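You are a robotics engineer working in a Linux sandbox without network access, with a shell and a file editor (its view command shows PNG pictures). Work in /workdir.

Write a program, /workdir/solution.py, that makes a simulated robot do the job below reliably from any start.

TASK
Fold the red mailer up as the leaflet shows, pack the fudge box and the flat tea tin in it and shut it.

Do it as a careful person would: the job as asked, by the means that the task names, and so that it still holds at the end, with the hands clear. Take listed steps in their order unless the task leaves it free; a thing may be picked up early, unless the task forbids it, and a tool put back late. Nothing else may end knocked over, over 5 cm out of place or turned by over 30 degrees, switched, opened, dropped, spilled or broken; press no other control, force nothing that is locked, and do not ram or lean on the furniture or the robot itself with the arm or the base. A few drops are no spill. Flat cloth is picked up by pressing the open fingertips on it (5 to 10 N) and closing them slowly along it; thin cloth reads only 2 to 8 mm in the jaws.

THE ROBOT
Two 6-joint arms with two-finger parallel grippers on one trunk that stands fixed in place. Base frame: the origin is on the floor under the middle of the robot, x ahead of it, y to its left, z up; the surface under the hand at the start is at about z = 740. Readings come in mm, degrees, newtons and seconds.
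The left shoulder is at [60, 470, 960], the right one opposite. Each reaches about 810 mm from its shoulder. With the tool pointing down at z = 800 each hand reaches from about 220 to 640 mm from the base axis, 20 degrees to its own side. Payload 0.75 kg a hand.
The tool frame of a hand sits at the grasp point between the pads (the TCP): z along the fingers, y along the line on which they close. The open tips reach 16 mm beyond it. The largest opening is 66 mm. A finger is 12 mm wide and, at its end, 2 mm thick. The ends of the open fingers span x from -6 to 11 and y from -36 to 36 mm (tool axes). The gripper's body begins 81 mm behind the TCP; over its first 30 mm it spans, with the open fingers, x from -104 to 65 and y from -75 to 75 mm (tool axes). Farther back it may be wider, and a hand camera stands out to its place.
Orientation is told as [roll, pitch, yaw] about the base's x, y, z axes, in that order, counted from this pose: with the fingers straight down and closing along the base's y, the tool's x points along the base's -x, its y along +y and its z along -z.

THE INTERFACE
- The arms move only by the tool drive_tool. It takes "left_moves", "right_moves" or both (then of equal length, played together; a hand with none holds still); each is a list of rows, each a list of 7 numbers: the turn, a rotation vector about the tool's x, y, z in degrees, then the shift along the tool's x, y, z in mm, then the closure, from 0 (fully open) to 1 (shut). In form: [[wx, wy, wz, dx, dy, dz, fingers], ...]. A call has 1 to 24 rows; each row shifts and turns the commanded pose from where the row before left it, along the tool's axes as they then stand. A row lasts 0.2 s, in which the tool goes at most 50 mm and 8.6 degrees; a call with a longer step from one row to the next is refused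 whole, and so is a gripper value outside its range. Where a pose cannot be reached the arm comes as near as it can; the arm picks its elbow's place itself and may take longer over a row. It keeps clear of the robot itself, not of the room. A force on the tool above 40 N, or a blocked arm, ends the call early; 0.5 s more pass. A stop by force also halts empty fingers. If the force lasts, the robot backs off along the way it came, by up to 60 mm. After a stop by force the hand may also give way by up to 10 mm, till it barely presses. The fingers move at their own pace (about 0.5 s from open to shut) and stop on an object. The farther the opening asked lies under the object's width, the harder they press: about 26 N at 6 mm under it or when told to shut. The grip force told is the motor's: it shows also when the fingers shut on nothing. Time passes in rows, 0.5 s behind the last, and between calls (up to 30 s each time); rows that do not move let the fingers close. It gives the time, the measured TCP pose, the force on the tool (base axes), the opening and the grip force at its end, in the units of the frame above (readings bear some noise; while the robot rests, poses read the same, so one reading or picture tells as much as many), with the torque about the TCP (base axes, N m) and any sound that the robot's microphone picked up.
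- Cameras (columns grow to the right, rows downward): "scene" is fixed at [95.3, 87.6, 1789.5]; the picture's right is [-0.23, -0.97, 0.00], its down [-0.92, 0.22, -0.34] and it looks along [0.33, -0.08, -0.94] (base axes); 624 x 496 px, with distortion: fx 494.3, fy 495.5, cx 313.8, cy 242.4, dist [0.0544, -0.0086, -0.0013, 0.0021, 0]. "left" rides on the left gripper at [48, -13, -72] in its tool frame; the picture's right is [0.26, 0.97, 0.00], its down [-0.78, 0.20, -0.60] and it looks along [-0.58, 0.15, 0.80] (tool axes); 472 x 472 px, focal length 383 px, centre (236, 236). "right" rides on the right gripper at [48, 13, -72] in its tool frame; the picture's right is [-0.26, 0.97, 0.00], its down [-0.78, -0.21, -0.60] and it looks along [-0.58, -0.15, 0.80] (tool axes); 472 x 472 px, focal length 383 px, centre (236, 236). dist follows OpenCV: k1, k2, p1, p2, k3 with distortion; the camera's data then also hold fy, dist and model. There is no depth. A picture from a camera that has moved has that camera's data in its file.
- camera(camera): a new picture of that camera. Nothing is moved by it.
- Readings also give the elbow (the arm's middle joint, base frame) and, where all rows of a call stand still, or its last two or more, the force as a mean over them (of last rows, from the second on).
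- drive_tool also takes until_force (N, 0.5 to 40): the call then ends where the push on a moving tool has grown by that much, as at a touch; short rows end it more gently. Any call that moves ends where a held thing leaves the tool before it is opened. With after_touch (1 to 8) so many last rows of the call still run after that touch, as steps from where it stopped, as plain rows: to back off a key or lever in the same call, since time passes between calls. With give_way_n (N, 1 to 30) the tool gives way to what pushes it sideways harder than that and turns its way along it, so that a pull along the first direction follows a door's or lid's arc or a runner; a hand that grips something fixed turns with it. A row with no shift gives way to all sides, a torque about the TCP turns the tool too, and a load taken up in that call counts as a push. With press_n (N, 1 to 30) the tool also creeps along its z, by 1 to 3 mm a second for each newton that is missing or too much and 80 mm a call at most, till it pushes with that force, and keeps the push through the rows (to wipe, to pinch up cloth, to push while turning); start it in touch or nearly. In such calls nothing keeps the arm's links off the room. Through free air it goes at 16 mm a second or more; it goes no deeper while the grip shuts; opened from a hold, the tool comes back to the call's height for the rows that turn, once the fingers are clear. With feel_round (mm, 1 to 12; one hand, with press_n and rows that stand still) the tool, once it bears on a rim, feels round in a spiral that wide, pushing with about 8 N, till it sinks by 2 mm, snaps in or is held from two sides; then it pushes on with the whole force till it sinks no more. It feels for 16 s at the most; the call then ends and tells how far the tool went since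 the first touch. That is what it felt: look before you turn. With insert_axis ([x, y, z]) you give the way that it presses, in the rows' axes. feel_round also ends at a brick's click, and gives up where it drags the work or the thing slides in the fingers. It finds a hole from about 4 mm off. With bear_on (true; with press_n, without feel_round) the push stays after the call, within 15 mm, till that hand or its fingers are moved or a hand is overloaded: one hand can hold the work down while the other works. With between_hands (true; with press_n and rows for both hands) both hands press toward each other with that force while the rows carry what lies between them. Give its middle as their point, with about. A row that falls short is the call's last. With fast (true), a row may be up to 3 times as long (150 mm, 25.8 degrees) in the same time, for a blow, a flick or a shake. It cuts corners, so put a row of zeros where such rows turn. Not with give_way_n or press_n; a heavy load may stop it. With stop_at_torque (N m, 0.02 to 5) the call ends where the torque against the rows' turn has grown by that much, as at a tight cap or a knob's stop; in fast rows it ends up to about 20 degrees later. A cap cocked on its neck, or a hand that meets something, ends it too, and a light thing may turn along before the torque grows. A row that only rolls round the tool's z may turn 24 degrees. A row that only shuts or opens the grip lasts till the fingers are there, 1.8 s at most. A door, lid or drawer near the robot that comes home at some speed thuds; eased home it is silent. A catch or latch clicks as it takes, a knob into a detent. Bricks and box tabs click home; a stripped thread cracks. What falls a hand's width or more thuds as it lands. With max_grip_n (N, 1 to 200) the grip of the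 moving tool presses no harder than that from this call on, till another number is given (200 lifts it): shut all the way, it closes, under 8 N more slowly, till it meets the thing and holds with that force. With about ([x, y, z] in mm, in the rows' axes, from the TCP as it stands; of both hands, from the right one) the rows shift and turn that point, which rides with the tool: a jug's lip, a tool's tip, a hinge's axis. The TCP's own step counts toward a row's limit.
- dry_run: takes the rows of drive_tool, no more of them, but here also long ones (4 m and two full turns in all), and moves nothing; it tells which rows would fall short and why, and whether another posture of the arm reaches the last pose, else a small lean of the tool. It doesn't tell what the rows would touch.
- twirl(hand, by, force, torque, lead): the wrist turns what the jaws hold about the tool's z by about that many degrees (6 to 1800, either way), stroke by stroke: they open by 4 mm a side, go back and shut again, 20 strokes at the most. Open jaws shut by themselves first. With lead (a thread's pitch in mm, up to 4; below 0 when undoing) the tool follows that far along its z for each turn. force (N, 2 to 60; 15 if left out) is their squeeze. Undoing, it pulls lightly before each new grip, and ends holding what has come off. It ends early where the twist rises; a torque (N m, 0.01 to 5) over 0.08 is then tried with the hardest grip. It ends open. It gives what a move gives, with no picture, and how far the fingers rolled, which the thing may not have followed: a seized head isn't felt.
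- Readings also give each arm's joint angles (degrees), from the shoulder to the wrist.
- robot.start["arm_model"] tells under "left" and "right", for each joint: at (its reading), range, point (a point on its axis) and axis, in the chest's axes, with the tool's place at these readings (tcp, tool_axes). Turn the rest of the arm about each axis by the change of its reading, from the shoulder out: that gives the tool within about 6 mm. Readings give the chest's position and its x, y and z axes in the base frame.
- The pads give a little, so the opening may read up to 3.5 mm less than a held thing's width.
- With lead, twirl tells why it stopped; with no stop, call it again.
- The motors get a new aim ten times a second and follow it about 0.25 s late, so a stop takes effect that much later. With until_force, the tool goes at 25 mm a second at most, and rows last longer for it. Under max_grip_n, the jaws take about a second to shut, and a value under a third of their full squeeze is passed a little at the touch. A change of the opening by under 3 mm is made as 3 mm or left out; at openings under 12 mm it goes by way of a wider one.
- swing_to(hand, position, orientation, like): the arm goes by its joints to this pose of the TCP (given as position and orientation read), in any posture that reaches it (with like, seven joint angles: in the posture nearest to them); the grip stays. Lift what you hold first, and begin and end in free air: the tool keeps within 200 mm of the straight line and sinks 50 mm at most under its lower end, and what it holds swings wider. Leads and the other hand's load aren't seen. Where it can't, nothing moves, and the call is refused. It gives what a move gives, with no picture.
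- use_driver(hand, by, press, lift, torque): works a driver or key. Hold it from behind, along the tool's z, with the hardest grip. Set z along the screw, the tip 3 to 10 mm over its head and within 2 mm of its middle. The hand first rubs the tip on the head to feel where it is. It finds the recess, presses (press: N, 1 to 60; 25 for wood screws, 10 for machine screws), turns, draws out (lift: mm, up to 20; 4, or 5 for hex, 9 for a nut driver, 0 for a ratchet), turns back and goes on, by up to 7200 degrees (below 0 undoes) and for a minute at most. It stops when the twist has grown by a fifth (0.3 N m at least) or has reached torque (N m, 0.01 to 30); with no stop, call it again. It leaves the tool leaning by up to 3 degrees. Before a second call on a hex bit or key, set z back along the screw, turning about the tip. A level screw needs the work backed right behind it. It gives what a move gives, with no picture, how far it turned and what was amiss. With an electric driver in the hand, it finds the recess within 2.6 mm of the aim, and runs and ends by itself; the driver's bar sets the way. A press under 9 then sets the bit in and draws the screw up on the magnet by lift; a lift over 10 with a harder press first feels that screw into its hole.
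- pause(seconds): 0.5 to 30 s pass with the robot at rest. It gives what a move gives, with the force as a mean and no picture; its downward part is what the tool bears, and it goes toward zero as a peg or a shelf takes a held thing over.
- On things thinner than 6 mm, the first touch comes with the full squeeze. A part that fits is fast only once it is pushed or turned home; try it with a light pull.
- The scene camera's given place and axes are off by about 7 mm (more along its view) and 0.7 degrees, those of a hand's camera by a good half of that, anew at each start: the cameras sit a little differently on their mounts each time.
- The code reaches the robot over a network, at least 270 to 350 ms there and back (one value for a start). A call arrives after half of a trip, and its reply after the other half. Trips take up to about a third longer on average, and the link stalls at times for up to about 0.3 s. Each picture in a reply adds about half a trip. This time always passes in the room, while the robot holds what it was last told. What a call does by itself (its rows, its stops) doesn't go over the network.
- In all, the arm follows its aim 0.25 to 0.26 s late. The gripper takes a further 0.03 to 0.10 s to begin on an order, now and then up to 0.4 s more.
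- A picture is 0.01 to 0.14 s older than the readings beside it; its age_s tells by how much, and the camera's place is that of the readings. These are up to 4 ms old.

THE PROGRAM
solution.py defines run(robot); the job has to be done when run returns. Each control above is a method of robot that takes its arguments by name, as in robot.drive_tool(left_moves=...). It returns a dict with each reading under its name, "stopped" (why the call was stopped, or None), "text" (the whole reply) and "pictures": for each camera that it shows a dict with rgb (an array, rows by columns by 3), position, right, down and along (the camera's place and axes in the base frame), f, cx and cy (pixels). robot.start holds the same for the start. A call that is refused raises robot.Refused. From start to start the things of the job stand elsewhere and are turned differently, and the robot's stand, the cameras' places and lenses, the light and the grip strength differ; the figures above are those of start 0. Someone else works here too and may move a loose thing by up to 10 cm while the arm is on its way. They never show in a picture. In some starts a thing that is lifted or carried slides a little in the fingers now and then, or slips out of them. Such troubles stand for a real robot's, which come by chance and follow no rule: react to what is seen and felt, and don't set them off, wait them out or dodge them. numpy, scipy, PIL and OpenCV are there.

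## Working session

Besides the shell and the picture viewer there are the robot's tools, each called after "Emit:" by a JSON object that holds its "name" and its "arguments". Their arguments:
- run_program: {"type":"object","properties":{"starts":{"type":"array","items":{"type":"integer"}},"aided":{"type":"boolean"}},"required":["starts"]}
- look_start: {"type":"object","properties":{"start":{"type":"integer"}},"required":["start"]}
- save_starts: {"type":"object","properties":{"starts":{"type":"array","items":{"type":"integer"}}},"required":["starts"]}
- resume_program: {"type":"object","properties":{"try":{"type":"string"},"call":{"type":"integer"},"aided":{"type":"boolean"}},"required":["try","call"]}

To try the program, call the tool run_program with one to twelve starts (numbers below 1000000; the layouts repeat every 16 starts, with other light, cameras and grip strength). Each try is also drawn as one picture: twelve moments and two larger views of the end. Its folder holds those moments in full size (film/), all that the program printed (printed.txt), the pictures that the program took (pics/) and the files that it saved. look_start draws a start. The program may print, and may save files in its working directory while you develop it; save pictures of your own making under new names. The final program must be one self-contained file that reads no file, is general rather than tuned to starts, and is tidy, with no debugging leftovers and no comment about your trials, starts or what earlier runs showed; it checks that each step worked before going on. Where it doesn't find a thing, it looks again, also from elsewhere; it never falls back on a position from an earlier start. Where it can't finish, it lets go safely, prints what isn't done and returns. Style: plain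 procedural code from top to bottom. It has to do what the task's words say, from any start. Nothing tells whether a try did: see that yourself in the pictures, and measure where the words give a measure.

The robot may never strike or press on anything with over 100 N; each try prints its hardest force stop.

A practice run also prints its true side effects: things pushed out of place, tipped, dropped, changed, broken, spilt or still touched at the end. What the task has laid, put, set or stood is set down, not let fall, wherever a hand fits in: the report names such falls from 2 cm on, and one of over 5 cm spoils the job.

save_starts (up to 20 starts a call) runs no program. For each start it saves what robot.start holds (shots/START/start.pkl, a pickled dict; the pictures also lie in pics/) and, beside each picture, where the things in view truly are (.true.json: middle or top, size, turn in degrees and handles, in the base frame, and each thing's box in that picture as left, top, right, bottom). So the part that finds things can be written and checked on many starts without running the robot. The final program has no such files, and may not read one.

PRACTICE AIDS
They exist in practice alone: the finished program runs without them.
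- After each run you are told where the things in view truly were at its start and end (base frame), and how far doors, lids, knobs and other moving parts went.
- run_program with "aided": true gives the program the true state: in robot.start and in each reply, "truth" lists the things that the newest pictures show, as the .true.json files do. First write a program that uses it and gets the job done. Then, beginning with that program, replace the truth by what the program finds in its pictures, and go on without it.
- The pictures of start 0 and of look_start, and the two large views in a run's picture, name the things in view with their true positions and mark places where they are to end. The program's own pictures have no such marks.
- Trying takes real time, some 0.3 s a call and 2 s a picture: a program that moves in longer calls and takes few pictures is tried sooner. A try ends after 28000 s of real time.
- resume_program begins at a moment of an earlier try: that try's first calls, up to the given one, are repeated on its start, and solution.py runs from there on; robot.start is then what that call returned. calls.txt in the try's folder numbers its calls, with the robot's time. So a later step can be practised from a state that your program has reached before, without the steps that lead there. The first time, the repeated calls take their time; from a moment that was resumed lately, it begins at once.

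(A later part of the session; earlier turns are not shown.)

View /workdir/runs/040_start13/film.png

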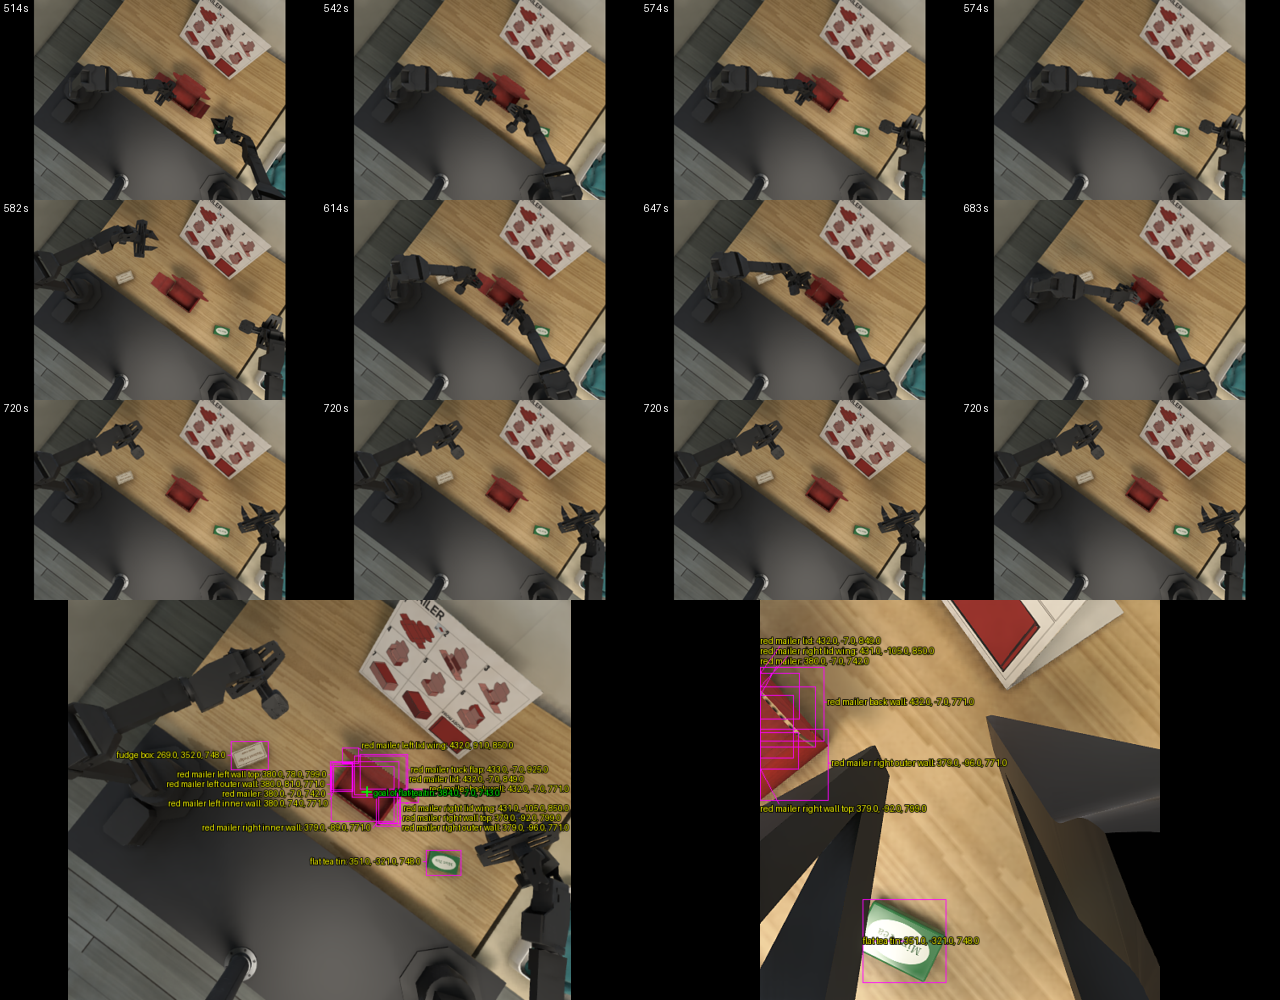

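```bash
cd /workdir; wc -l src/*.py dev/*.py; cat dev/b.sh; cat src/10_core.py
```

```text
   399 src/10_core.py
   275 src/20_blank.py
    44 src/30_model.py
   158 src/40_acts.py
    58 src/50_walls.py
    68 src/55_ears.py
   117 src/60_rolls.py
    36 dev/cal1.py
    38 dev/cal2.py
    49 dev/dry.py
    10 dev/e1.py
    30 dev/e10.py
    20 dev/e11.py
    35 dev/e12.py
    11 dev/e13.py
     4 dev/e14.py
    19 dev/e15.py
     5 dev/e16.py
     7 dev/e17.py
     3 dev/e18.py
    10 dev/e19.py
    20 dev/e2.py
     9 dev/e20.py
     5 dev/e21.py
    10 dev/e22.py
    18 dev/e3.py
    35 dev/e4.py
    11 dev/e5.py
    18 dev/e6.py
    20 dev/e7.py
    17 dev/e8.py
    27 dev/e9.py
   117 dev/geo.py
    87 dev/harness.py
    27 dev/kin.py
    77 dev/lib0.py
    14 dev/mont.py
    51 dev/opt.py
    56 dev/vis0.py
  2015 total
#!/bin/bash
cd /workdir; cat src/*.py dev/harness.py "$@" > solution.py; python3 -m py_compile solution.py && echo built
import re

import cv2
import numpy as np
from scipy.ndimage import gaussian_filter, map_coordinates
from scipy.spatial.transform import Rotation

# Lengths are in mm, angles in degrees, forces in N.

SIDE = {"left": 1, "right": -1}
OTHER = {"left": "right", "right": "left"}
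TABLE = 740.0
UP = np.array([0.0, 0.0, 1.0])
STATE = {"clicks": 0}


class Failed(Exception):
    """A step did not work and cannot be made good."""


# ---------------------------------------------------------------- geometry

def unit(v):
    v = np.array(v, float)
    return v / np.linalg.norm(v)


def turn(vector):
    return Rotation.from_rotvec(vector, degrees=True).as_matrix()


def turn_of(matrix):
    return Rotation.from_matrix(matrix).as_rotvec(degrees=True)


def rot_x(a):
    c, s = np.cos(np.radians(a)), np.sin(np.radians(a))
    return np.array([[1, 0, 0], [0, c, -s], [0, s, c]])


def rot_y(a):
    c, s = np.cos(np.radians(a)), np.sin(np.radians(a))
    return np.array([[c, 0, s], [0, 1, 0], [-s, 0, c]])


def rot_z(a):
    c, s = np.cos(np.radians(a)), np.sin(np.radians(a))
    return np.array([[c, -s, 0], [s, c, 0], [0, 0, 1]])


def cos(a):
    return np.cos(np.radians(a))


def sin(a):
    return np.sin(np.radians(a))


def heading(v):
    return np.degrees(np.arctan2(v[1], v[0]))


def wrap(a, period=360):
    return (a + period / 2) % period - period / 2


def frame(z, x):
    """Tool axes with the fingers along z and the tool's x as near as can be to x."""
    z, x = unit(z), np.array(x, float)
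    x = unit(x - z * (x @ z))
    return np.column_stack([x, np.cross(z, x), z])


def fit(misfit, start, spread, scales, rounds=4):
    """Least squares that heeds outliers less and less; `spread` is how far each unknown may be from `start`."""
    start, spread = np.array(start, float), np.array(spread, float)
    x, nudges = np.zeros(len(start)), np.minimum(0.02, 0.05 / spread)
    for scale in np.repeat(scales, rounds):
        r = misfit(start + x * spread)
        slopes = np.array([(misfit(start + (x + nudge) * spread) - r) / nudge.sum() for nudge in np.diag(nudges)]).T
        weighted = slopes.T / (1 + (r / scale) ** 2) / (2 * scale) ** 2
        x = x - np.linalg.solve(weighted @ slopes + np.eye(len(x)), weighted @ r + x)
    return start + x * spread


# ---------------------------------------------------------------- the arms

FLANGE = np.array([[0.0, 0, 1], [0, 1, 0], [-1, 0, 0]])
TOOL_DOWN = np.diag([-1.0, 1, -1])
LIMITS = np.array([[-175, 175], [-104, 70], [2, 178], [-175, 175], [-105, 126], [-175, 175.0]])
FRICTION = np.array([0.16, 1.15, 0.45, 0.14, 0.17, 0.22])  # degrees that a moving joint trails its aim
STIFFNESS = np.array([2.5, 3.2, 3.2, 1.4, 2.2, 0.4])  # N m per degree
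PARKED = np.array([-10.0, -10, 80, 0, 100, 0])
ALOFT = np.array([22.0, -4, 106])
TIP = np.array([3.0, 0, 16])


def shoulder(hand):
    return np.array([60.0, 470 * SIDE[hand], 960])


def chain(hand, q):
    """TCP, tool axes, and a point on and the axis of each joint."""
    s, base = SIDE[hand], shoulder(hand)
    a0 = rot_z(-s * q[0])
    a1 = a0 @ rot_y(q[1])
    a2 = a1 @ rot_y(q[2] - 90)
    a3 = a2 @ rot_x(-s * q[3])
    a4 = a3 @ rot_y(q[4])
    a5 = a4 @ rot_x(-s * q[5])
    elbow = base + a1 @ [60, 0, 300]
    wrist = elbow + 300 * a2[:, 0]
    points = np.array([base, base, elbow, wrist, wrist, wrist])
    axes = np.array([-s * UP, a0[:, 1], a1[:, 1], -s * a2[:, 0], a3[:, 1], -s * a4[:, 0]])
    return wrist + 199.7 * a5[:, 0], a5 @ FLANGE, points, axes


def forward(hand, q):
    return chain(hand, q)[:2]


def inverse(hand, p, axes, near=(0, 0, 0, 0, 60, 0)):
    """Joint angles for a TCP pose, or None where it is out of reach."""
    s, flange = SIDE[hand], axes @ FLANGE.T
    w = p - 199.7 * flange[:, 0] - shoulder(hand)
    span, upper, crook = np.linalg.norm(w), np.hypot(60, 300), np.arctan2(60, 300)
    if not 100 < span < upper + 299.5:
        return None
    at_shoulder = np.arccos((upper ** 2 + span ** 2 - 300 ** 2) / (2 * upper * span))
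    at_elbow = np.arccos((upper ** 2 + 300 ** 2 - span ** 2) / (2 * upper * 300))
    lift = np.degrees(np.arctan2(np.hypot(w[0], w[1]), w[2]) - at_shoulder - crook)
    bend = np.degrees(np.pi - at_elbow + crook)
    m = (rot_z(heading(w)) @ rot_y(lift + bend - 90)).T @ flange
    found = [np.array([-s * heading(w), lift, bend, -s * heading((-k * m[2, 0], k * m[1, 0])),
                       k * np.degrees(np.arccos(np.clip(m[0, 0], -1, 1))), -s * heading((k * m[0, 2], k * m[0, 1]))])
             for k in (1, -1)]
    return min(found, key=lambda q: np.abs(q - near)[3:].sum())


def within_limits(q, margin=2):
    return q is not None and np.all(q > LIMITS[:, 0] + margin) and np.all(q < LIMITS[:, 1] - margin)


def joint_torques(hand, q, point, force):
    _, _, points, axes = chain(hand, q)
    return (np.cross((point - points) / 1000, force) * axes).sum(1)


def sag(hand, q):
    """How far the joints settle beyond their aim under the arm's weight."""
    p, axes, points, _ = chain(hand, q)
    masses = ((0.8, 0.4 * points[0] + 0.6 * points[2]), (0.7, (points[2] + points[3]) / 2), (0.9, p - 125 * axes[:, 2]))
    out = rot_z(-SIDE[hand] * q[0])[:, 0]
    torque = sum(0.00981 * mass * (centre - points[0]) @ out for mass, centre in masses)
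    return np.array([0, 1.4 + 0.22 * (torque - 7.3), 0.1, 0, 0, 0])


def read_pose(hand):
    reply = STATE["reply"]
    axes = Rotation.from_euler("xyz", reply[hand + "_orientation"], degrees=True).as_matrix() @ TOOL_DOWN
    return np.array(reply[hand + "_position"], float), axes


def read_joints(hand):
    told = np.delete(np.array(STATE["reply"][hand + "_joint angles"], float), 2)
    q = inverse(hand, *read_pose(hand), told)
    return told if q is None or np.abs(q - told).max() > 1 else (q + told) / 2


def true_joints(hand):
    return read_joints(hand) + STATE[hand]["offset"]


def true_pose(hand):
    """Where the TCP is, going by the readings and the calibration."""
    q, (p, axes) = read_joints(hand), read_pose(hand)
    p0, axes0 = forward(hand, q)
    p1, axes1 = forward(hand, q + STATE[hand]["offset"])
    return p + p1 - p0, axes1


def true_point(hand, point=TIP):
    p, axes = true_pose(hand)
    return p + axes @ point


def wanted_pose(hand):
    return forward(hand, STATE[hand]["want"])


def opening(hand):
    return STATE["reply"][hand + "_grip_width"]


def lag(hand):
    """How far the fingertips are from where they are wanted."""
    p, axes = wanted_pose(hand)
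    return true_point(hand) - p - axes @ TIP


def force_on(hand):
    reply = STATE["reply"]
    return np.array(reply.get(hand + "_mean force", reply[hand + "_wrist_force"]), float)


def start_from_here(hand):
    """After a stop the robot holds both arms where they are."""
    arm = STATE[hand]
    arm.update(want=true_joints(hand), way=np.zeros(6), trim=np.zeros(6), push=np.zeros(3))
    arm["aim"] = aim_for(hand)


def aim_for(hand):
    """The pose to command so that the soft joints come to the wanted angles and give the wanted push."""
    arm = STATE[hand]
    q = arm["want"]
    p, axes = forward(hand, q)
    load = joint_torques(hand, q, p + axes @ TIP, arm["push"]) / STIFFNESS
    return forward(hand, q - arm["offset"] - sag(hand, q) + FRICTION * arm["way"] + arm["trim"] + load)


def send(robot, aims, **options):
    """Plays lists of (position, axes, closure), one list for each hand; returns how many rows were left by a stop."""
    count = len(next(iter(aims.values())))
    for first in range(0, count, 24):
        moves = {}
        for hand, poses in aims.items():
            p, axes = STATE[hand]["aim"]
            moves[hand + "_moves"] = []
            for p1, axes1, closure in poses[first:first + 24]:
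                row = [*turn_of(axes.T @ axes1), *axes.T @ (p1 - p), closure]
                moves[hand + "_moves"].append([float(v) for v in row])
                p, axes = p1, axes1
            STATE[hand]["aim"] = p, axes
        STATE["reply"] = robot.drive_tool(**moves, **options)
        STATE["clicks"] += "click" in str(STATE["reply"].get("heard"))
        if STATE["reply"]["stopped"]:
            for hand in SIDE:
                start_from_here(hand)
            row = re.search(r"row (\d+)", STATE["reply"]["stopped"])
            return max(count - first - (int(row.group(1)) if row else 1) + 1, 1)
    return 0


def limit_grip(robot, hand, force=200):
    send(robot, {hand: [(*STATE[hand]["aim"], 1 - STATE[hand]["gap"] / 66)]}, max_grip_n=force)


def aim_rows(paths, rest):
    """The poses to command for joint paths, and for each the step of the paths that it belongs to."""
    aims, steps = {hand: [] for hand in paths}, []

    def add_row(step):
        new = {hand: aim_for(hand) for hand in paths}
        old = {hand: aims[hand][-1][:2] if aims[hand] else STATE[hand]["aim"] for hand in paths}
        turns = {hand: turn_of(old[hand][1].T @ new[hand][1]) for hand in paths}
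        parts = int(max(max(np.linalg.norm(new[h][0] - old[h][0]) / 48, np.linalg.norm(turns[h]) / 8.4) for h in paths)) + 1
        steps.extend([step] * parts)
        for hand in paths:
            for k in np.arange(1, parts + 1) / parts:
                aims[hand].append((old[hand][0] + k * (new[hand][0] - old[hand][0]), old[hand][1] @ turn(k * turns[hand]),
                                   float(np.clip(1 - STATE[hand]["gap"] / 66, 0, 1))))

    for i in range(max(len(path) for path in paths.values()) + rest):
        now = {hand: path[min(i, len(path) - 1)] for hand, path in paths.items()}
        reverses = False
        for hand, (q, _, _) in now.items():
            arm = STATE[hand]
            way = np.clip(arm["way"] + (q - arm["want"]) / 0.06, -1, 1)
            reverses |= np.any((np.abs(way - arm["way"]) * FRICTION > 0.8) & (np.abs(q - arm["want"]) > 0.15))
            arm["way"] = way
        if reverses:
            add_row(i)
        for hand, (q, gap, push) in now.items():
            STATE[hand].update(want=q, gap=gap, push=push)
        add_row(i)
    return aims, steps


def follow(robot, paths, rest=1, carrying=False):
    """Plays lists of (true joint angles, opening, push), one list for each hand; False if it was stopped.

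    Card that slides between the fingers counts to the robot as lost: that ends the move only while `carrying`."""
    for _ in range(6):
        holding = {hand: [(STATE[hand]["want"], STATE[hand]["gap"], STATE[hand]["push"])] for hand in SIDE
                   if hand not in paths and STATE[hand]["push"].any()}
        aims, steps = aim_rows(paths, rest)
        left = send(robot, aims)
        if not left or carrying or "held thing" not in STATE["reply"]["stopped"]:
            return not left
        paths = {hand: path[min(max(steps[-left] - 1, 0), len(path) - 1):] for hand, path in paths.items()}
        paths.update(holding)
        for hand, path in paths.items():
            STATE[hand]["gap"] = path[0][1]
    return False


def station(point, axes, at=TIP, gap=None, push=(0, 0, 0)):
    """A pose on the way: the tool's point `at` lies on `point`; the opening and push are those on arrival."""
    return dict(point=np.array(point, float), axes=axes, at=np.array(at, float), gap=gap, push=np.array(push, float))


def plan(routes, step=6.0, swing=6.0):
    """Joint paths through lists of stations; the hands pass their n-th stations together."""
    paths = {hand: [] for hand in routes}
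    now = {hand: (STATE[hand]["want"], STATE[hand]["gap"], STATE[hand]["push"]) for hand in routes}
    for i in range(max(len(route) for route in routes.values())):
        legs, rows = {}, 1
        for hand, route in routes.items():
            goal = route[min(i, len(route) - 1)]
            p, axes = forward(hand, now[hand][0])
            start, vector = p + axes @ goal["at"], turn_of(axes.T @ goal["axes"])
            gap = now[hand][1] if goal["gap"] is None else goal["gap"]
            legs[hand] = goal, start, axes, vector, gap
            rows = max(rows, np.linalg.norm(goal["point"] - start) / step, np.linalg.norm(vector) / swing,
                       abs(gap - now[hand][1]) / (4 * step), np.linalg.norm(goal["push"] - now[hand][2]) / 5)
        rows = int(np.ceil(rows - 0.01))
        for hand, (goal, start, axes, vector, gap) in legs.items():
            q, gap0, push0 = now[hand]
            for k in np.arange(1, rows + 1) / rows:
                turned = axes @ turn(k * vector)
                point = start + k * (goal["point"] - start)
                q = inverse(hand, point - turned @ goal["at"], turned, q)
                if not within_limits(q):
                    raise Failed(f"the {hand} arm cannot reach {np.round(point)}")
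                paths[hand].append((q, gap0 + k * (gap - gap0), push0 + k * (goal["push"] - push0)))
            now[hand] = paths[hand][-1]
    return paths


def move(robot, routes, step=6.0, swing=6.0, rest=1, carrying=False):
    return follow(robot, plan(routes, step, swing), rest, carrying)


def settle(robot, hands, within=1.0, tries=3):
    """Trims the aim of free hands until their fingertips are where they are wanted."""
    for _ in range(tries):
        paths = {}
        for hand in hands:
            arm = STATE[hand]
            p, axes = wanted_pose(hand)
            if np.linalg.norm(true_point(hand) - p - axes @ TIP) > within:
                error = arm["want"] - true_joints(hand)
                moves = np.abs(error) > [0.05, 0.08, 0.1, 0.15, 0.15, 0.3]
                arm["way"] = np.where(moves, np.sign(error), arm["way"])
                arm["trim"] = np.clip(arm["trim"] + np.where(moves, 0.8 * error, 0), -1, 1)
                paths[hand] = [(arm["want"], arm["gap"], arm["push"])]
        if not paths:
            return
        follow(robot, paths)


def joint_line(hand, q0, q1, step=40.0):
    count = 1
    while True:
        line = [q0 + (q1 - q0) * k / count for k in range(count + 1)]
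        poses = [forward(hand, q) for q in line]
        if all(np.linalg.norm(a[0] - b[0]) < step and np.linalg.norm(turn_of(a[1].T @ b[1])) < 7.5
               for a, b in zip(poses, poses[1:])):
            return line[1:]
        count += max(1, count // 4)


def swing_joints(robot, goals, gap=None, step=40.0, rest=2):
    """Takes hands through free air, by their joints, through lists of joint angles."""
    paths = {}
    for hand, postures in goals.items():
        line = [STATE[hand]["want"]]
        for q in postures:
            line += joint_line(hand, line[-1], q, step)
        line.insert(-1, 0.3 * line[-2] + 0.7 * line[-1])
        paths[hand] = [(q, STATE[hand]["gap"] if gap is None else gap, np.zeros(3)) for q in line[1:]]
        STATE[hand]["trim"] = 0.5 * STATE[hand]["trim"]
    return follow(robot, paths, rest)


def swing_to(robot, hand, q):
    """Lets the robot itself bring a free hand to a posture; its aim is known afterwards."""
    STATE[hand].update(want=q, way=np.zeros(6), trim=np.zeros(6), push=np.zeros(3))
    p, axes = aim_for(hand)
    angles = Rotation.from_matrix(axes @ TOOL_DOWN).as_euler("xyz", degrees=True)
    STATE["reply"] = robot.swing_to(hand=hand, position=p.tolist(), orientation=angles.tolist(),
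                                    like=np.insert(q, 2, 0).tolist())
    STATE[hand]["aim"] = p, axes
    if STATE["reply"]["stopped"]:
        for hand in SIDE:
            start_from_here(hand)


def take_arms(robot):
    """Parks both arms, out of the scene camera's way, at a known aim."""
    STATE["reply"] = robot.start
    for hand in SIDE:
        p, axes = read_pose(hand)
        picture = robot.start["pictures"][hand]
        STATE[hand] = dict(offset=np.zeros(6), gap=66.0, lens=axes.T @ (picture["position"] - p),
                           view=axes.T @ camera_axes(picture))
    for hand in SIDE:
        swing_to(robot, hand, PARKED)
```

```bash
cd /workdir; cat src/20_blank.py src/30_model.py src/40_acts.py
```

```text
# ---------------------------------------------------------------- pictures

def camera_axes(picture):
    u, _, v = np.linalg.svd(np.column_stack([picture["right"], picture["down"], picture["along"]]))
    return u @ v


def look(robot, name):
    """A new picture, with the camera's place and axes as calibrated."""
    picture = dict(robot.camera(camera=name)["pictures"][name], name=name)
    if name == "scene":
        picture["place"], picture["axes"] = STATE.get("scene", (picture["position"], camera_axes(picture)))
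    else:
        p, axes = true_pose(name)
        picture.update(place=p + axes @ STATE[name]["lens"], axes=axes @ STATE[name]["view"], joints=read_joints(name))
    return picture


def project(picture, points):
    d = (np.asarray(points, float) - picture["place"]) @ picture["axes"]
    depth = np.maximum(d[..., 2], 1.0)
    x, y = d[..., 0] / depth, d[..., 1] / depth
    if "dist" in picture:
        k1, k2, p1, p2, k3 = picture["dist"]
        r = x * x + y * y
        gain = 1 + r * (k1 + r * (k2 + r * k3))
        x, y = x * gain + 2 * p1 * x * y + p2 * (r + 2 * x * x), y * gain + p1 * (r + 2 * y * y) + 2 * p2 * x * y
    return np.stack([picture["cx"] + picture["f"] * x, picture["cy"] + picture.get("fy", picture["f"]) * y], -1)


def sight_lines(picture, pixels):
    """Directions to pixels, in the camera's own axes."""
    if not len(pixels):
        return np.zeros((0, 3))
    matrix = np.array([[picture["f"], 0, picture["cx"]], [0, picture.get("fy", picture["f"]), picture["cy"]], [0, 0, 1]])
    xy = cv2.undistortPoints(np.array(pixels, float).reshape(-1, 1, 2), matrix, np.array(picture.get("dist", np.zeros(5))))
    return np.c_[xy[:, 0], np.ones(len(xy))]


def on_level(place, axes, lines, height):
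    """Where lines of sight meet a level plane, and how far away that is."""
    w = lines @ axes.T
    reach = (height - place[2]) / np.minimum(w[:, 2], -0.05)
    return place + reach[:, None] * w, reach


def sample(image, pixels):
    return map_coordinates(image, [pixels[..., 1], pixels[..., 0]], order=1, mode="nearest")


def redness(rgb):
    """How red each pixel is, whatever the light, and how bright."""
    a = gaussian_filter(rgb.astype(np.float32), (0.7, 0.7, 0))
    return (a[..., 0] - a[..., 1]) / (a.sum(-1) + 30), a.mean(-1)


def mask_edge(mask, shortest, step):
    """Pixels on the border of a mask, with their outward normals."""
    contours, _ = cv2.findContours(mask, cv2.RETR_LIST, cv2.CHAIN_APPROX_NONE)
    points = np.vstack([c[:, 0] for c in contours if len(c) > shortest] + [np.zeros((0, 2))])[::step]
    points = points[np.all((points > 6) & (points < np.array(mask.shape[::-1]) - 7), axis=1)]
    down, right = np.gradient(gaussian_filter(mask.astype(np.float32), 2))
    normals = -np.c_[sample(right, points), sample(down, points)]
    return points, normals / (np.linalg.norm(normals, axis=1)[:, None] + 1e-9)


def sharpen(image, points, normals):
    """Moves edge pixels to where the image falls most steeply along their normals."""
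    t = np.arange(-3, 3.01, 0.25)
    fall = np.maximum(-np.diff(sample(image, points[:, None] + t[:, None] * normals[:, None]), axis=1), 0) ** 2
    return points + normals * ((fall * (t[1:] - 0.125)).sum(1) / (fall.sum(1) + 1e-9))[:, None]


def red_edge(picture, step=3):
    """Lines of sight to where red card borders on the table."""
    rgb = picture["rgb"]
    red, bright = redness(rgb)
    mask = cv2.morphologyEx((red > 0.2).astype(np.uint8), cv2.MORPH_OPEN, np.ones((3, 3)))
    points, normals = mask_edge(mask, 25, step)
    outside = points + (4 if picture["name"] == "scene" else 8) * normals
    good = (sample(bright, outside) > 0.75 * sample(bright, points - 4 * normals)) & (sample(red, outside) < 0.17)
    excess = gaussian_filter(rgb[..., 0].astype(np.float32) - rgb[..., 1], 0.7)
    return sight_lines(picture, sharpen(excess, points[good], normals[good]))


# ---------------------------------------------------------------- the flat blank
# The mailer's own frame has its origin under the middle of the base, x along
# the base's long side and y towards the lid.

CARD = 3.0
HALF_OUTLINE = np.array(
    [(10 * sin(a), -109.8 + 10 * cos(a)) for a in range(0, 91, 18)]
    + [(85, -109.8), (85, -107.5), (108, -105.9), (131.8, -91.8), (131.8, -56), (129, -54.5), (86, -54.5), (86, -53),
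       (146.5, -53), (146.5, -48.5), (153, -48.5), (208.7, -45.6), (208.7, 45.6), (153, 48.5), (146.5, 48.5),
       (146.5, 53), (86, 53), (86, 54.5), (129, 54.5), (131.8, 56), (131.8, 91.8), (108, 105.9), (85, 107.5),
       (85, 109.8), (77.3, 109.8), (77.3, 112), (90, 115.3), (100.8, 122.3), (112.6, 134.4), (125.6, 153.8),
       (125.6, 185.3), (77.3, 202.3), (77.3, 209), (72.2, 209)]
    + [(51.2 + 21 * cos(a), 240 + 21 * sin(a)) for a in range(0, 91, 18)])
OUTLINE = np.vstack([HALF_OUTLINE, HALF_OUTLINE[::-1] * [-1, 1]])


def distance_map():
    """Signed distance from the blank's outline, in quarter millimetre cells."""
    inside = np.zeros((480 * 4, 560 * 4), np.uint8)
    slots = [np.array([(79, -11), (83.8, -11), (83.8, 11), (79, 11)]) * [s, 1] for s in (1, -1)]
    for polygon, value in ((OUTLINE, 1), (slots[0], 0), (slots[1], 0)):
        cv2.fillPoly(inside, [np.round((polygon + [280, 170]) * 64).astype(np.int32)], value, shift=4)
    return (cv2.distanceTransform(1 - inside, cv2.DIST_L2, 0) - cv2.distanceTransform(inside, cv2.DIST_L2, 0)) / 4


OUTLINE_DISTANCE = distance_map()


def to_room(points, box=None):
    x, y, yaw = STATE["box"] if box is None else box
    return np.asarray(points, float) @ rot_z(yaw).T + [x, y, TABLE]


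def to_box(points, box=None):
    x, y, yaw = STATE["box"] if box is None else box
    return (np.asarray(points, float) - [x, y, TABLE]) @ rot_z(yaw)


def outline_misfit(box, place, axes, lines):
    """How far edge points lie off the flat blank's outline, in about pixels."""
    points, reach = on_level(place, axes, lines, TABLE + CARD)
    return sample(OUTLINE_DISTANCE, (to_box(points, box)[:, :2] + [280, 170]) * 4) * 380 / reach


def table_view(picture, height, cell):
    """The picture laid onto a level plane, with the places of its cells; rows run along y, columns along x."""
    x, y = np.meshgrid(np.arange(-150, 950, cell), np.arange(-700, 700, cell))
    pixels = project(picture, np.stack([x, y, np.full(x.shape, height)], -1)).astype(np.float32)
    return cv2.remap(np.ascontiguousarray(picture["rgb"]), pixels[..., 0], pixels[..., 1], cv2.INTER_LINEAR), x, y


def find_blank(picture):
    """Place and turn of the flat blank in a scene picture, or None."""
    view, x, y = table_view(picture, TABLE + CARD, 4.0)
    red, _ = redness(view)
    wood = (view[..., 0].astype(float) > 1.25 * view[..., 2] + 8) & (red < 0.17)
    evidence = ((red > 0.2) * 1.0 - wood).astype(np.float32)
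    best = (0.0, None)
    for yaw in range(-180, 180, 4):
        shape = np.zeros((141, 141), np.float32)
        cv2.fillPoly(shape, [np.round((OUTLINE @ rot_z(yaw)[:2, :2].T / 4 + 70) * 16).astype(np.int32)], 1, shift=4)
        _, score, _, (column, row) = cv2.minMaxLoc(cv2.matchTemplate(evidence, shape, cv2.TM_CCORR))
        if score / shape.sum() > best[0]:
            best = score / shape.sum(), np.array([x[0, column + 70], y[row + 70, 0], yaw], float)
    if best[0] < 0.45:
        return None
    lines = red_edge(picture, 1)
    return fit(lambda box: outline_misfit(box, picture["place"], picture["axes"], lines), best[1], [20, 20, 10], [2, 0.4])


# ---------------------------------------------------------------- calibration

HAND_CORNERS = np.array([[3, 36, 16], [3, -36, 16], [0, 75, -81], [0, -75, -81], [-104, 25, -85], [-104, -25, -85],
                         [65, 0, -85]])


def finger_edge(pictures):
    """Pixels on the border of the hand's own open fingers, which stay put in all of its pictures."""
    image = gaussian_filter(np.percentile([p["rgb"][..., 0] for p in pictures], 80, axis=0).astype(np.float32), 0.7)
    mask = cv2.morphologyEx((image < 0.55 * np.median(image[60:300, 150:320])).astype(np.uint8), cv2.MORPH_OPEN,
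                            np.ones((3, 3)))
    points, normals = mask_edge(mask, 300, 3)
    near_tips = points[:, 1] < 330
    return sharpen(-image, points[near_tips], normals[near_tips])


def finger_misfit(picture, lens, view, pixels):
    misfit = np.full(len(pixels), 1e3)
    for s in (1, -1):
        corners = np.array([[26, 55.5 * s, -44], [8.1, 34.1 * s, 16], [8.1, 33.1 * s, 16], [-2.1, 33.1 * s, 16],
                            [-20, 38 * s, -44]])
        seen = project(dict(picture, place=lens, axes=view), corners)
        for a, b in zip(seen, seen[1:]):
            off = pixels - a - np.clip((pixels - a) @ (b - a) / ((b - a) @ (b - a)), 0, 1)[:, None] * (b - a)
            signed = np.linalg.norm(off, axis=1) * np.sign(s * (off @ [(b - a)[1], -(b - a)[0]]))
            misfit = np.where(np.abs(signed) < np.abs(misfit), signed, misfit)
    return misfit


def in_free_air(hand, line, floor):
    """Whether a hand stays above `floor`, off the robot's platform and short of the leaflet along a joint path."""
    for q in line:
        p, axes = forward(hand, q)
        corners = p + HAND_CORNERS @ axes.T
        if corners[:, 2].min() < floor or corners[:, 0].max() > 570 or np.any((corners[:, 0] < 215) & (corners[:, 2] < 870)):
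            return False
    return True


def calibration_postures(hand, count):
    """Postures, as unlike each other as can be, from which a hand's camera sees much of the blank."""
    dice, postures = np.random.default_rng(0), []
    for _ in range(4000):
        target = to_room([dice.uniform(-90, 90), dice.uniform(-30, 130), 0])
        out, lean = unit((target - shoulder(hand)) * [1, 1, 0]), dice.uniform(0, 55)
        axes = frame(rot_z(dice.uniform(-70, 70)) @ out * sin(lean) - cos(lean) * UP, rot_z(dice.uniform(-100, 100)) @ -out)
        gaze = axes @ STATE[hand]["view"] @ unit([0, -0.2, 1])
        q = inverse(hand, target - gaze * dice.uniform(250, 380) - axes @ STATE[hand]["lens"], axes)
        if gaze[2] < -0.78 and within_limits(q, 8) and q[4] > 15 and abs(q[3]) < 80 and q[2] > 40 and in_free_air(hand, [q], 820):
            postures.append(q)
    chosen, scale = postures[:1], np.array([10, 12, 15, 25, 15, 60])
    while len(chosen) < count:
        chosen.append(max(postures, key=lambda q: min(np.linalg.norm((q - c) / scale) for c in chosen)))
    order = [STATE[hand]["want"]]
    while chosen:
        chosen.sort(key=lambda q: -np.abs(q - order[-1]).max())
        q = chosen.pop()
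        if in_free_air(hand, joint_line(hand, order[-1], q), 790):
            order.append(q)
    return order[1:]


def fit_calibration(scene, views, box):
    """Joint offsets, camera mounts and the blank's place that make all pictures agree; and the misfit left."""
    edges = {hand: [red_edge(p, 8) for p in views[hand]] for hand in SIDE}
    fingers = {hand: finger_edge(views[hand]) for hand in SIDE}
    scene_lines = red_edge(scene, 2)
    scene_lines = scene_lines[np.abs(outline_misfit(box, scene["place"], scene["axes"], scene_lines)) < 3]
    spread = np.r_[np.tile([0.7, 0.4, 0.4, 3, 2, 3, 6, 6, 6, 0.4, 0.4, 0.4], 2), 7, 7, 12, 0.8, 0.8, 0.8, 50, 50, 10]

    def unpack(x):
        arms = {hand: dict(offset=v[:6], lens=STATE[hand]["lens"] + v[6:9], view=turn(v[9:]) @ STATE[hand]["view"])
                for hand, v in zip(SIDE, x[:24].reshape(2, 12))}
        return arms, (scene["place"] + x[24:27], turn(x[27:30]) @ scene["axes"]), box + x[30:]

    def misfits(x):
        arms, camera, blank = unpack(x)
        parts = [2 * outline_misfit(blank, *camera, scene_lines)]
        for hand, arm in arms.items():
            parts.append(finger_misfit(views[hand][0], arm["lens"], arm["view"], fingers[hand]))
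            for picture, lines in zip(views[hand], edges[hand]):
                p, axes = forward(hand, picture["joints"] + arm["offset"])
                parts.append(outline_misfit(blank, p + axes @ arm["lens"], axes @ arm["view"], lines))
        return parts

    x = fit(lambda x: np.concatenate(misfits(x)), np.zeros(len(spread)), spread, [15, 6, 2, 0.7], 6)
    return unpack(x), [np.median(np.abs(part)) for part in misfits(x) if len(part) > 15]


def locate_blank(robot):
    for _ in range(3):
        scene = look(robot, "scene")
        box = find_blank(scene)
        if box is not None:
            STATE["box"] = box
            return scene
    raise Failed("the flat mailer is not to be seen")


def calibrate(robot):
    """Uses the flat blank as a target to find where the joints and cameras truly are."""
    for _ in range(4):
        scene, views = locate_blank(robot), {hand: [] for hand in SIDE}
        box = STATE["box"]
        for hand in SIDE:
            for q in calibration_postures(hand, 7):
                swing_joints(robot, {hand: [q]}, gap=66.0)
                views[hand].append(look(robot, hand))
            swing_joints(robot, {hand: [PARKED]})
        locate_blank(robot)
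        if np.abs(wrap(STATE["box"] - box)).max() < 1:
            (arms, camera, box), misfit = fit_calibration(scene, views, box)
            if np.percentile(misfit, 80) < 1.3:
                STATE.update(scene=camera, box=box)
                for hand in SIDE:
                    STATE[hand].update(arms[hand], want=STATE[hand]["want"] + arms[hand]["offset"])
                return
    raise Failed("the hands' pictures of the flat mailer do not agree with each other")


# ---------------------------------------------------------------- the mailer's panels

END = {"left": -1, "right": 1}  # the end of the base, along its x, that each hand works on


def mirrored(half):
    return half + [(-x, y) for x, y in half[::-1]]


def panel_table():
    """For each panel: the panel that it hangs on, the way out from that, the crease's place and the outline."""
    ear = [(85, 54.5), (129, 54.5), (131.8, 56), (131.8, 91.8), (108, 105.9), (85, 107.5)]
    wing = [(77.3, 112), (90, 115.3), (100.8, 122.3), (112.6, 134.4), (125.6, 153.8), (125.6, 185.3), (77.3, 202.3)]
    tuck = [(72.2, 209)] + [(51.2 + 21 * cos(a), 240 + 21 * sin(a)) for a in (0, 30, 60, 90)]
    table = {"base": (None, (0, 0), 0, mirrored([(88, -51.5), (88, 51.5)])),
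             "front": ("base", (0, -1), 51.5, mirrored([(85, -51.5), (85, -109.8), (10, -109.8), (6, -101.5)])),
             "back": ("base", (0, 1), 51.5, mirrored([(85, 51.5), (85, 110)])),
             "lid": ("back", (0, 1), 110, mirrored([(77.3, 110), (77.3, 209)])),
             "tuck": ("lid", (0, 1), 209, mirrored(tuck))}
    for side, s in END.items():
        for name, parent, outline in (
                ("front ear", "front", [(x, -y) for x, y in ear]), ("back ear", "back", ear), ("wing", "lid", wing),
                ("outer", "base", [(88, -53), (146.5, -53), (146.5, 53), (88, 53)]),
                ("top", side + " outer", [(146.5, -48.5), (153, -48.5), (153, 48.5), (146.5, 48.5)]),
                ("inner", side + " top", [(153, -48.5), (208.7, -45.6), (208.7, 45.6), (153, 48.5)])):
            table[f"{side} {name}"] = parent, (s, 0), outline[0][0], [(s * x, y) for x, y in outline]
    return {name: (parent, np.array([*out, 0.0]), crease, np.array([(x, y, CARD / 2) for x, y in outline]))
            for name, (parent, out, crease, outline) in table.items()}


PANELS = panel_table()


def panel_poses(folds):
    """Axes and origin that take each panel from the flat blank to where the folds put it."""
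    poses = {"base": (np.eye(3), np.zeros(3))}
    for name, (parent, out, crease, _) in list(PANELS.items())[1:]:
        angle, pivot = folds.get(name, 0.0), out * crease + UP * CARD / 2
        bend = rot_x(out[1] * angle) if out[1] else rot_y(-out[0] * angle)
        axes, origin = poses[parent]
        poses[name] = axes @ bend, origin + axes @ (pivot - bend @ pivot)
    return poses


# ---------------------------------------------------------------- working on the mailer

def along_box(v):
    return rot_z(STATE["box"][2]) @ np.array(v, float)


def tool(fingers, x):
    """Tool axes from directions in the mailer's frame."""
    return frame(along_box(fingers), along_box(x))


def own(hand, v):
    """A point or direction that is told for the right hand, mirrored for the left."""
    return np.array(v, float) * [END[hand], 1, 1]


def leaning(hand, tilt, toward, roll):
    """Axes of a tool whose top leans to the heading `toward` and whose x has the heading `roll`.

    Headings count from the hand's own end of the mailer (0) to the lid (90)."""
    if hand == "left":
        toward, roll = 180 - toward, 180 - roll
    return rot_z(STATE["box"][2] + toward) @ rot_y(tilt) @ rot_z(roll - toward - 180) @ TOOL_DOWN


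def spot(point, axes, at=TIP, gap=None, push=(0, 0, 0)):
    """A station in the mailer's frame."""
    return station(to_room(point), axes, at, gap, along_box(push))


def shifted(goal, by=(0, 0, 0), back=0.0, **changes):
    """A station without its push, moved in the mailer's frame and drawn back along the fingers."""
    return dict(goal, **{"point": goal["point"] + along_box(by) - back * goal["axes"][:, 2], "push": np.zeros(3), **changes})


def here(hand):
    return station(true_point(hand), wanted_pose(hand)[1])


def tip_place(hand, at=TIP):
    return to_box(true_point(hand, at))


def bent(name, angle):
    """The folds with one panel at an angle; an inner wall shares its angle with the narrow wall top."""
    if name.endswith("inner"):
        top = np.interp(angle, [0, 105], [0, 90])
        return {**STATE["folds"], name: angle - top, name.replace("inner", "top"): top}
    return {**STATE["folds"], name: angle}


def crease(name, folds):
    """A panel's crease at its middle, the way out along the panel, and the way that its inner face looks."""
    _, out, place, _ = PANELS[name]
    axes, origin = panel_poses(folds)[name]
    return origin + axes @ (out * place + UP * CARD / 2), axes @ out, axes @ UP


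def go_aloft(robot, hand, gap=None):
    return swing_joints(robot, {hand: [np.r_[ALOFT, STATE[hand]["want"][3:]]]}, gap=gap, rest=0)


def travel(robot, hand, goal, near=(0, 0, 0, 0, 60, 0)):
    """Takes a free hand to a station; the wrist turns high up at the side, to the posture nearest to `near`."""
    q = inverse(hand, goal["point"] - goal["axes"] @ goal["at"], goal["axes"], near)
    if not within_limits(q):
        raise Failed(f"the {hand} arm cannot reach {np.round(goal['point'])}")
    now = STATE[hand]["want"]
    postures = [np.r_[ALOFT, now[3:]], np.r_[ALOFT, q[3:]], q]
    if q[4] * now[4] < 0:
        middle = np.r_[ALOFT, (now[3:] + q[3:]) / 2]
        middle[4] = 25 * np.sign(now[4])
        swing_joints(robot, {hand: [postures.pop(0), middle]}, rest=0)
        swing_to(robot, hand, np.r_[middle[:4], 25 * np.sign(q[4]), middle[5]])
    swing_joints(robot, {hand: postures}, gap=goal["gap"])
    if np.linalg.norm(lag(hand)) > 7:
        print("resync", hand, lag(hand))
        swing_to(robot, hand, q)


def leading_corner(axes, way=-UP):
    """The corner of the shut fingertips that comes first when they move along `way` in the mailer's frame."""
    return TIP + [5, 1.5, 0] * np.clip(5 * along_box(way) @ axes, -1, 1)


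def finger_tip(axes, side, gap):
    """The inner edge of the tip of that open finger which lies towards `side`."""
    return TIP + [0, np.sign(axes[:, 1] @ along_box(side)) * gap / 2, 0]


def hold_down(robot, hand, place, lean, force=14.0, above=90.0):
    axes = leaning(hand, *lean)
    goal = spot(own(hand, [*place, CARD]), axes, leading_corner(axes), gap=0.0)
    travel(robot, hand, shifted(goal, above * UP))
    move(robot, {hand: [shifted(goal, 12 * UP)]}, step=15, rest=0)
    return move(robot, {hand: [goal, dict(goal, push=-force * UP)]}, step=4)


def lift_off(robot, hands, by=70.0):
    return move(robot, {hand: [shifted(here(hand), k * UP) for k in (0, 8, by)] for hand in hands}, step=15)


def shove(robot, places, goal):
    """Presses two fingertips on flat card and slides the mailer to a new place and turn."""
    box, axes = STATE["box"], {hand: frame([-0.1, -0.45 * SIDE[hand], -1], [-1, 0, 0]) for hand in SIDE}
    middle, change = np.append(np.mean(list(places.values()), axis=0), 0), wrap(goal[2] - box[2])
    routes = {hand: [] for hand in SIDE}
    for k in np.linspace(0, 1, int(abs(change) / 6) + 2):
        centre = (1 - k) * to_room(middle) + k * to_room(middle, goal)
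        for hand in SIDE:
            point = centre + rot_z(box[2] + k * change) @ ([*places[hand], CARD] - middle)
            drag = 4 * unit(point - routes[hand][-1]["point"]) if routes[hand] else 0
            routes[hand].append(station(point, axes[hand], leading_corner(axes[hand]), 0.0, drag - 6 * UP))
    for hand in SIDE:
        travel(robot, hand, shifted(routes[hand][0], 80 * UP))
    move(robot, {hand: [shifted(routes[hand][0], 12 * UP)] for hand in SIDE}, step=15, rest=0)
    move(robot, {hand: [shifted(routes[hand][0]), routes[hand][0]] for hand in SIDE}, step=4)
    move(robot, routes, step=12)
    STATE["box"] = np.array(goal, float)
    lift_off(robot, SIDE, 80)


def prise_up(robot, hand, name, length, beside, x, top=80.0):
    """Butts an upright fingertip against the edge of a flat panel and lets friction take the panel up."""
    pivot, out, _ = crease(name, bent(name, 0))
    axes = tool(-UP - 0.14 * out, x)
    at = finger_tip(axes, out, 44)
    edge = (pivot + beside + out * length) * [1, 1, 0]
    travel(robot, hand, spot(edge + 6 * out + 70 * UP, axes, at, 44.0))
    move(robot, {hand: [spot(edge + 6 * out + 8 * UP, axes, at)]}, step=15, rest=0)
    move(robot, {hand: [spot(edge + 4 * out, axes, at, push=-2 * UP), spot(edge, axes, at, push=-8 * out - 2 * UP)]}, step=3)
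    say("edge", hand, at)
    beside = beside + out * np.clip((tip_place(hand, at) - edge) @ out, -4, 1)
    route = []
    for angle in np.linspace(0, top, 12)[1:]:
        pivot, way, face = crease(name, bent(name, angle))
        route.append(spot(pivot + beside + way * length - face, axes, at, push=-8 * cos(angle) * out - 5 * sin(angle) * UP))
    move(robot, {hand: route}, step=7, rest=0)
    say("top", hand, at)
    return move(robot, {hand: [spot(pivot + beside + way * (length + 16), axes, at)]}, step=6)


def fold_over(robot, hand, name, length, beside, x, top, force):
    """Takes a raised panel over its crease with the inner face of one finger, a little below its edge."""
    out = PANELS[name][1]
    route = []
    for angle in np.linspace(18, top, int(top / 9)):
        pivot, way, face = crease(name, bent(name, angle))
        gap = np.interp(angle, [40, 70, 110, 150], [44, 20, 20, 0])
        axes = tool(-UP - np.interp(angle, [60, 130], [0.14, 0.42]) * out, x)
        point = pivot + beside - face * CARD / 2 + (way * length - 12 * UP if angle < 90 else way * (length - 12))
        route.append(spot(point, axes, finger_tip(axes, out, gap), gap, face * force * angle / top))
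    move(robot, {hand: [shifted(route[0], 8 * out + 60 * UP), shifted(route[0], 8 * out + 5 * UP)]}, step=12, rest=0)
    move(robot, {hand: route}, step=7)
    say("over", hand, route[-1]["at"])
    return route
```

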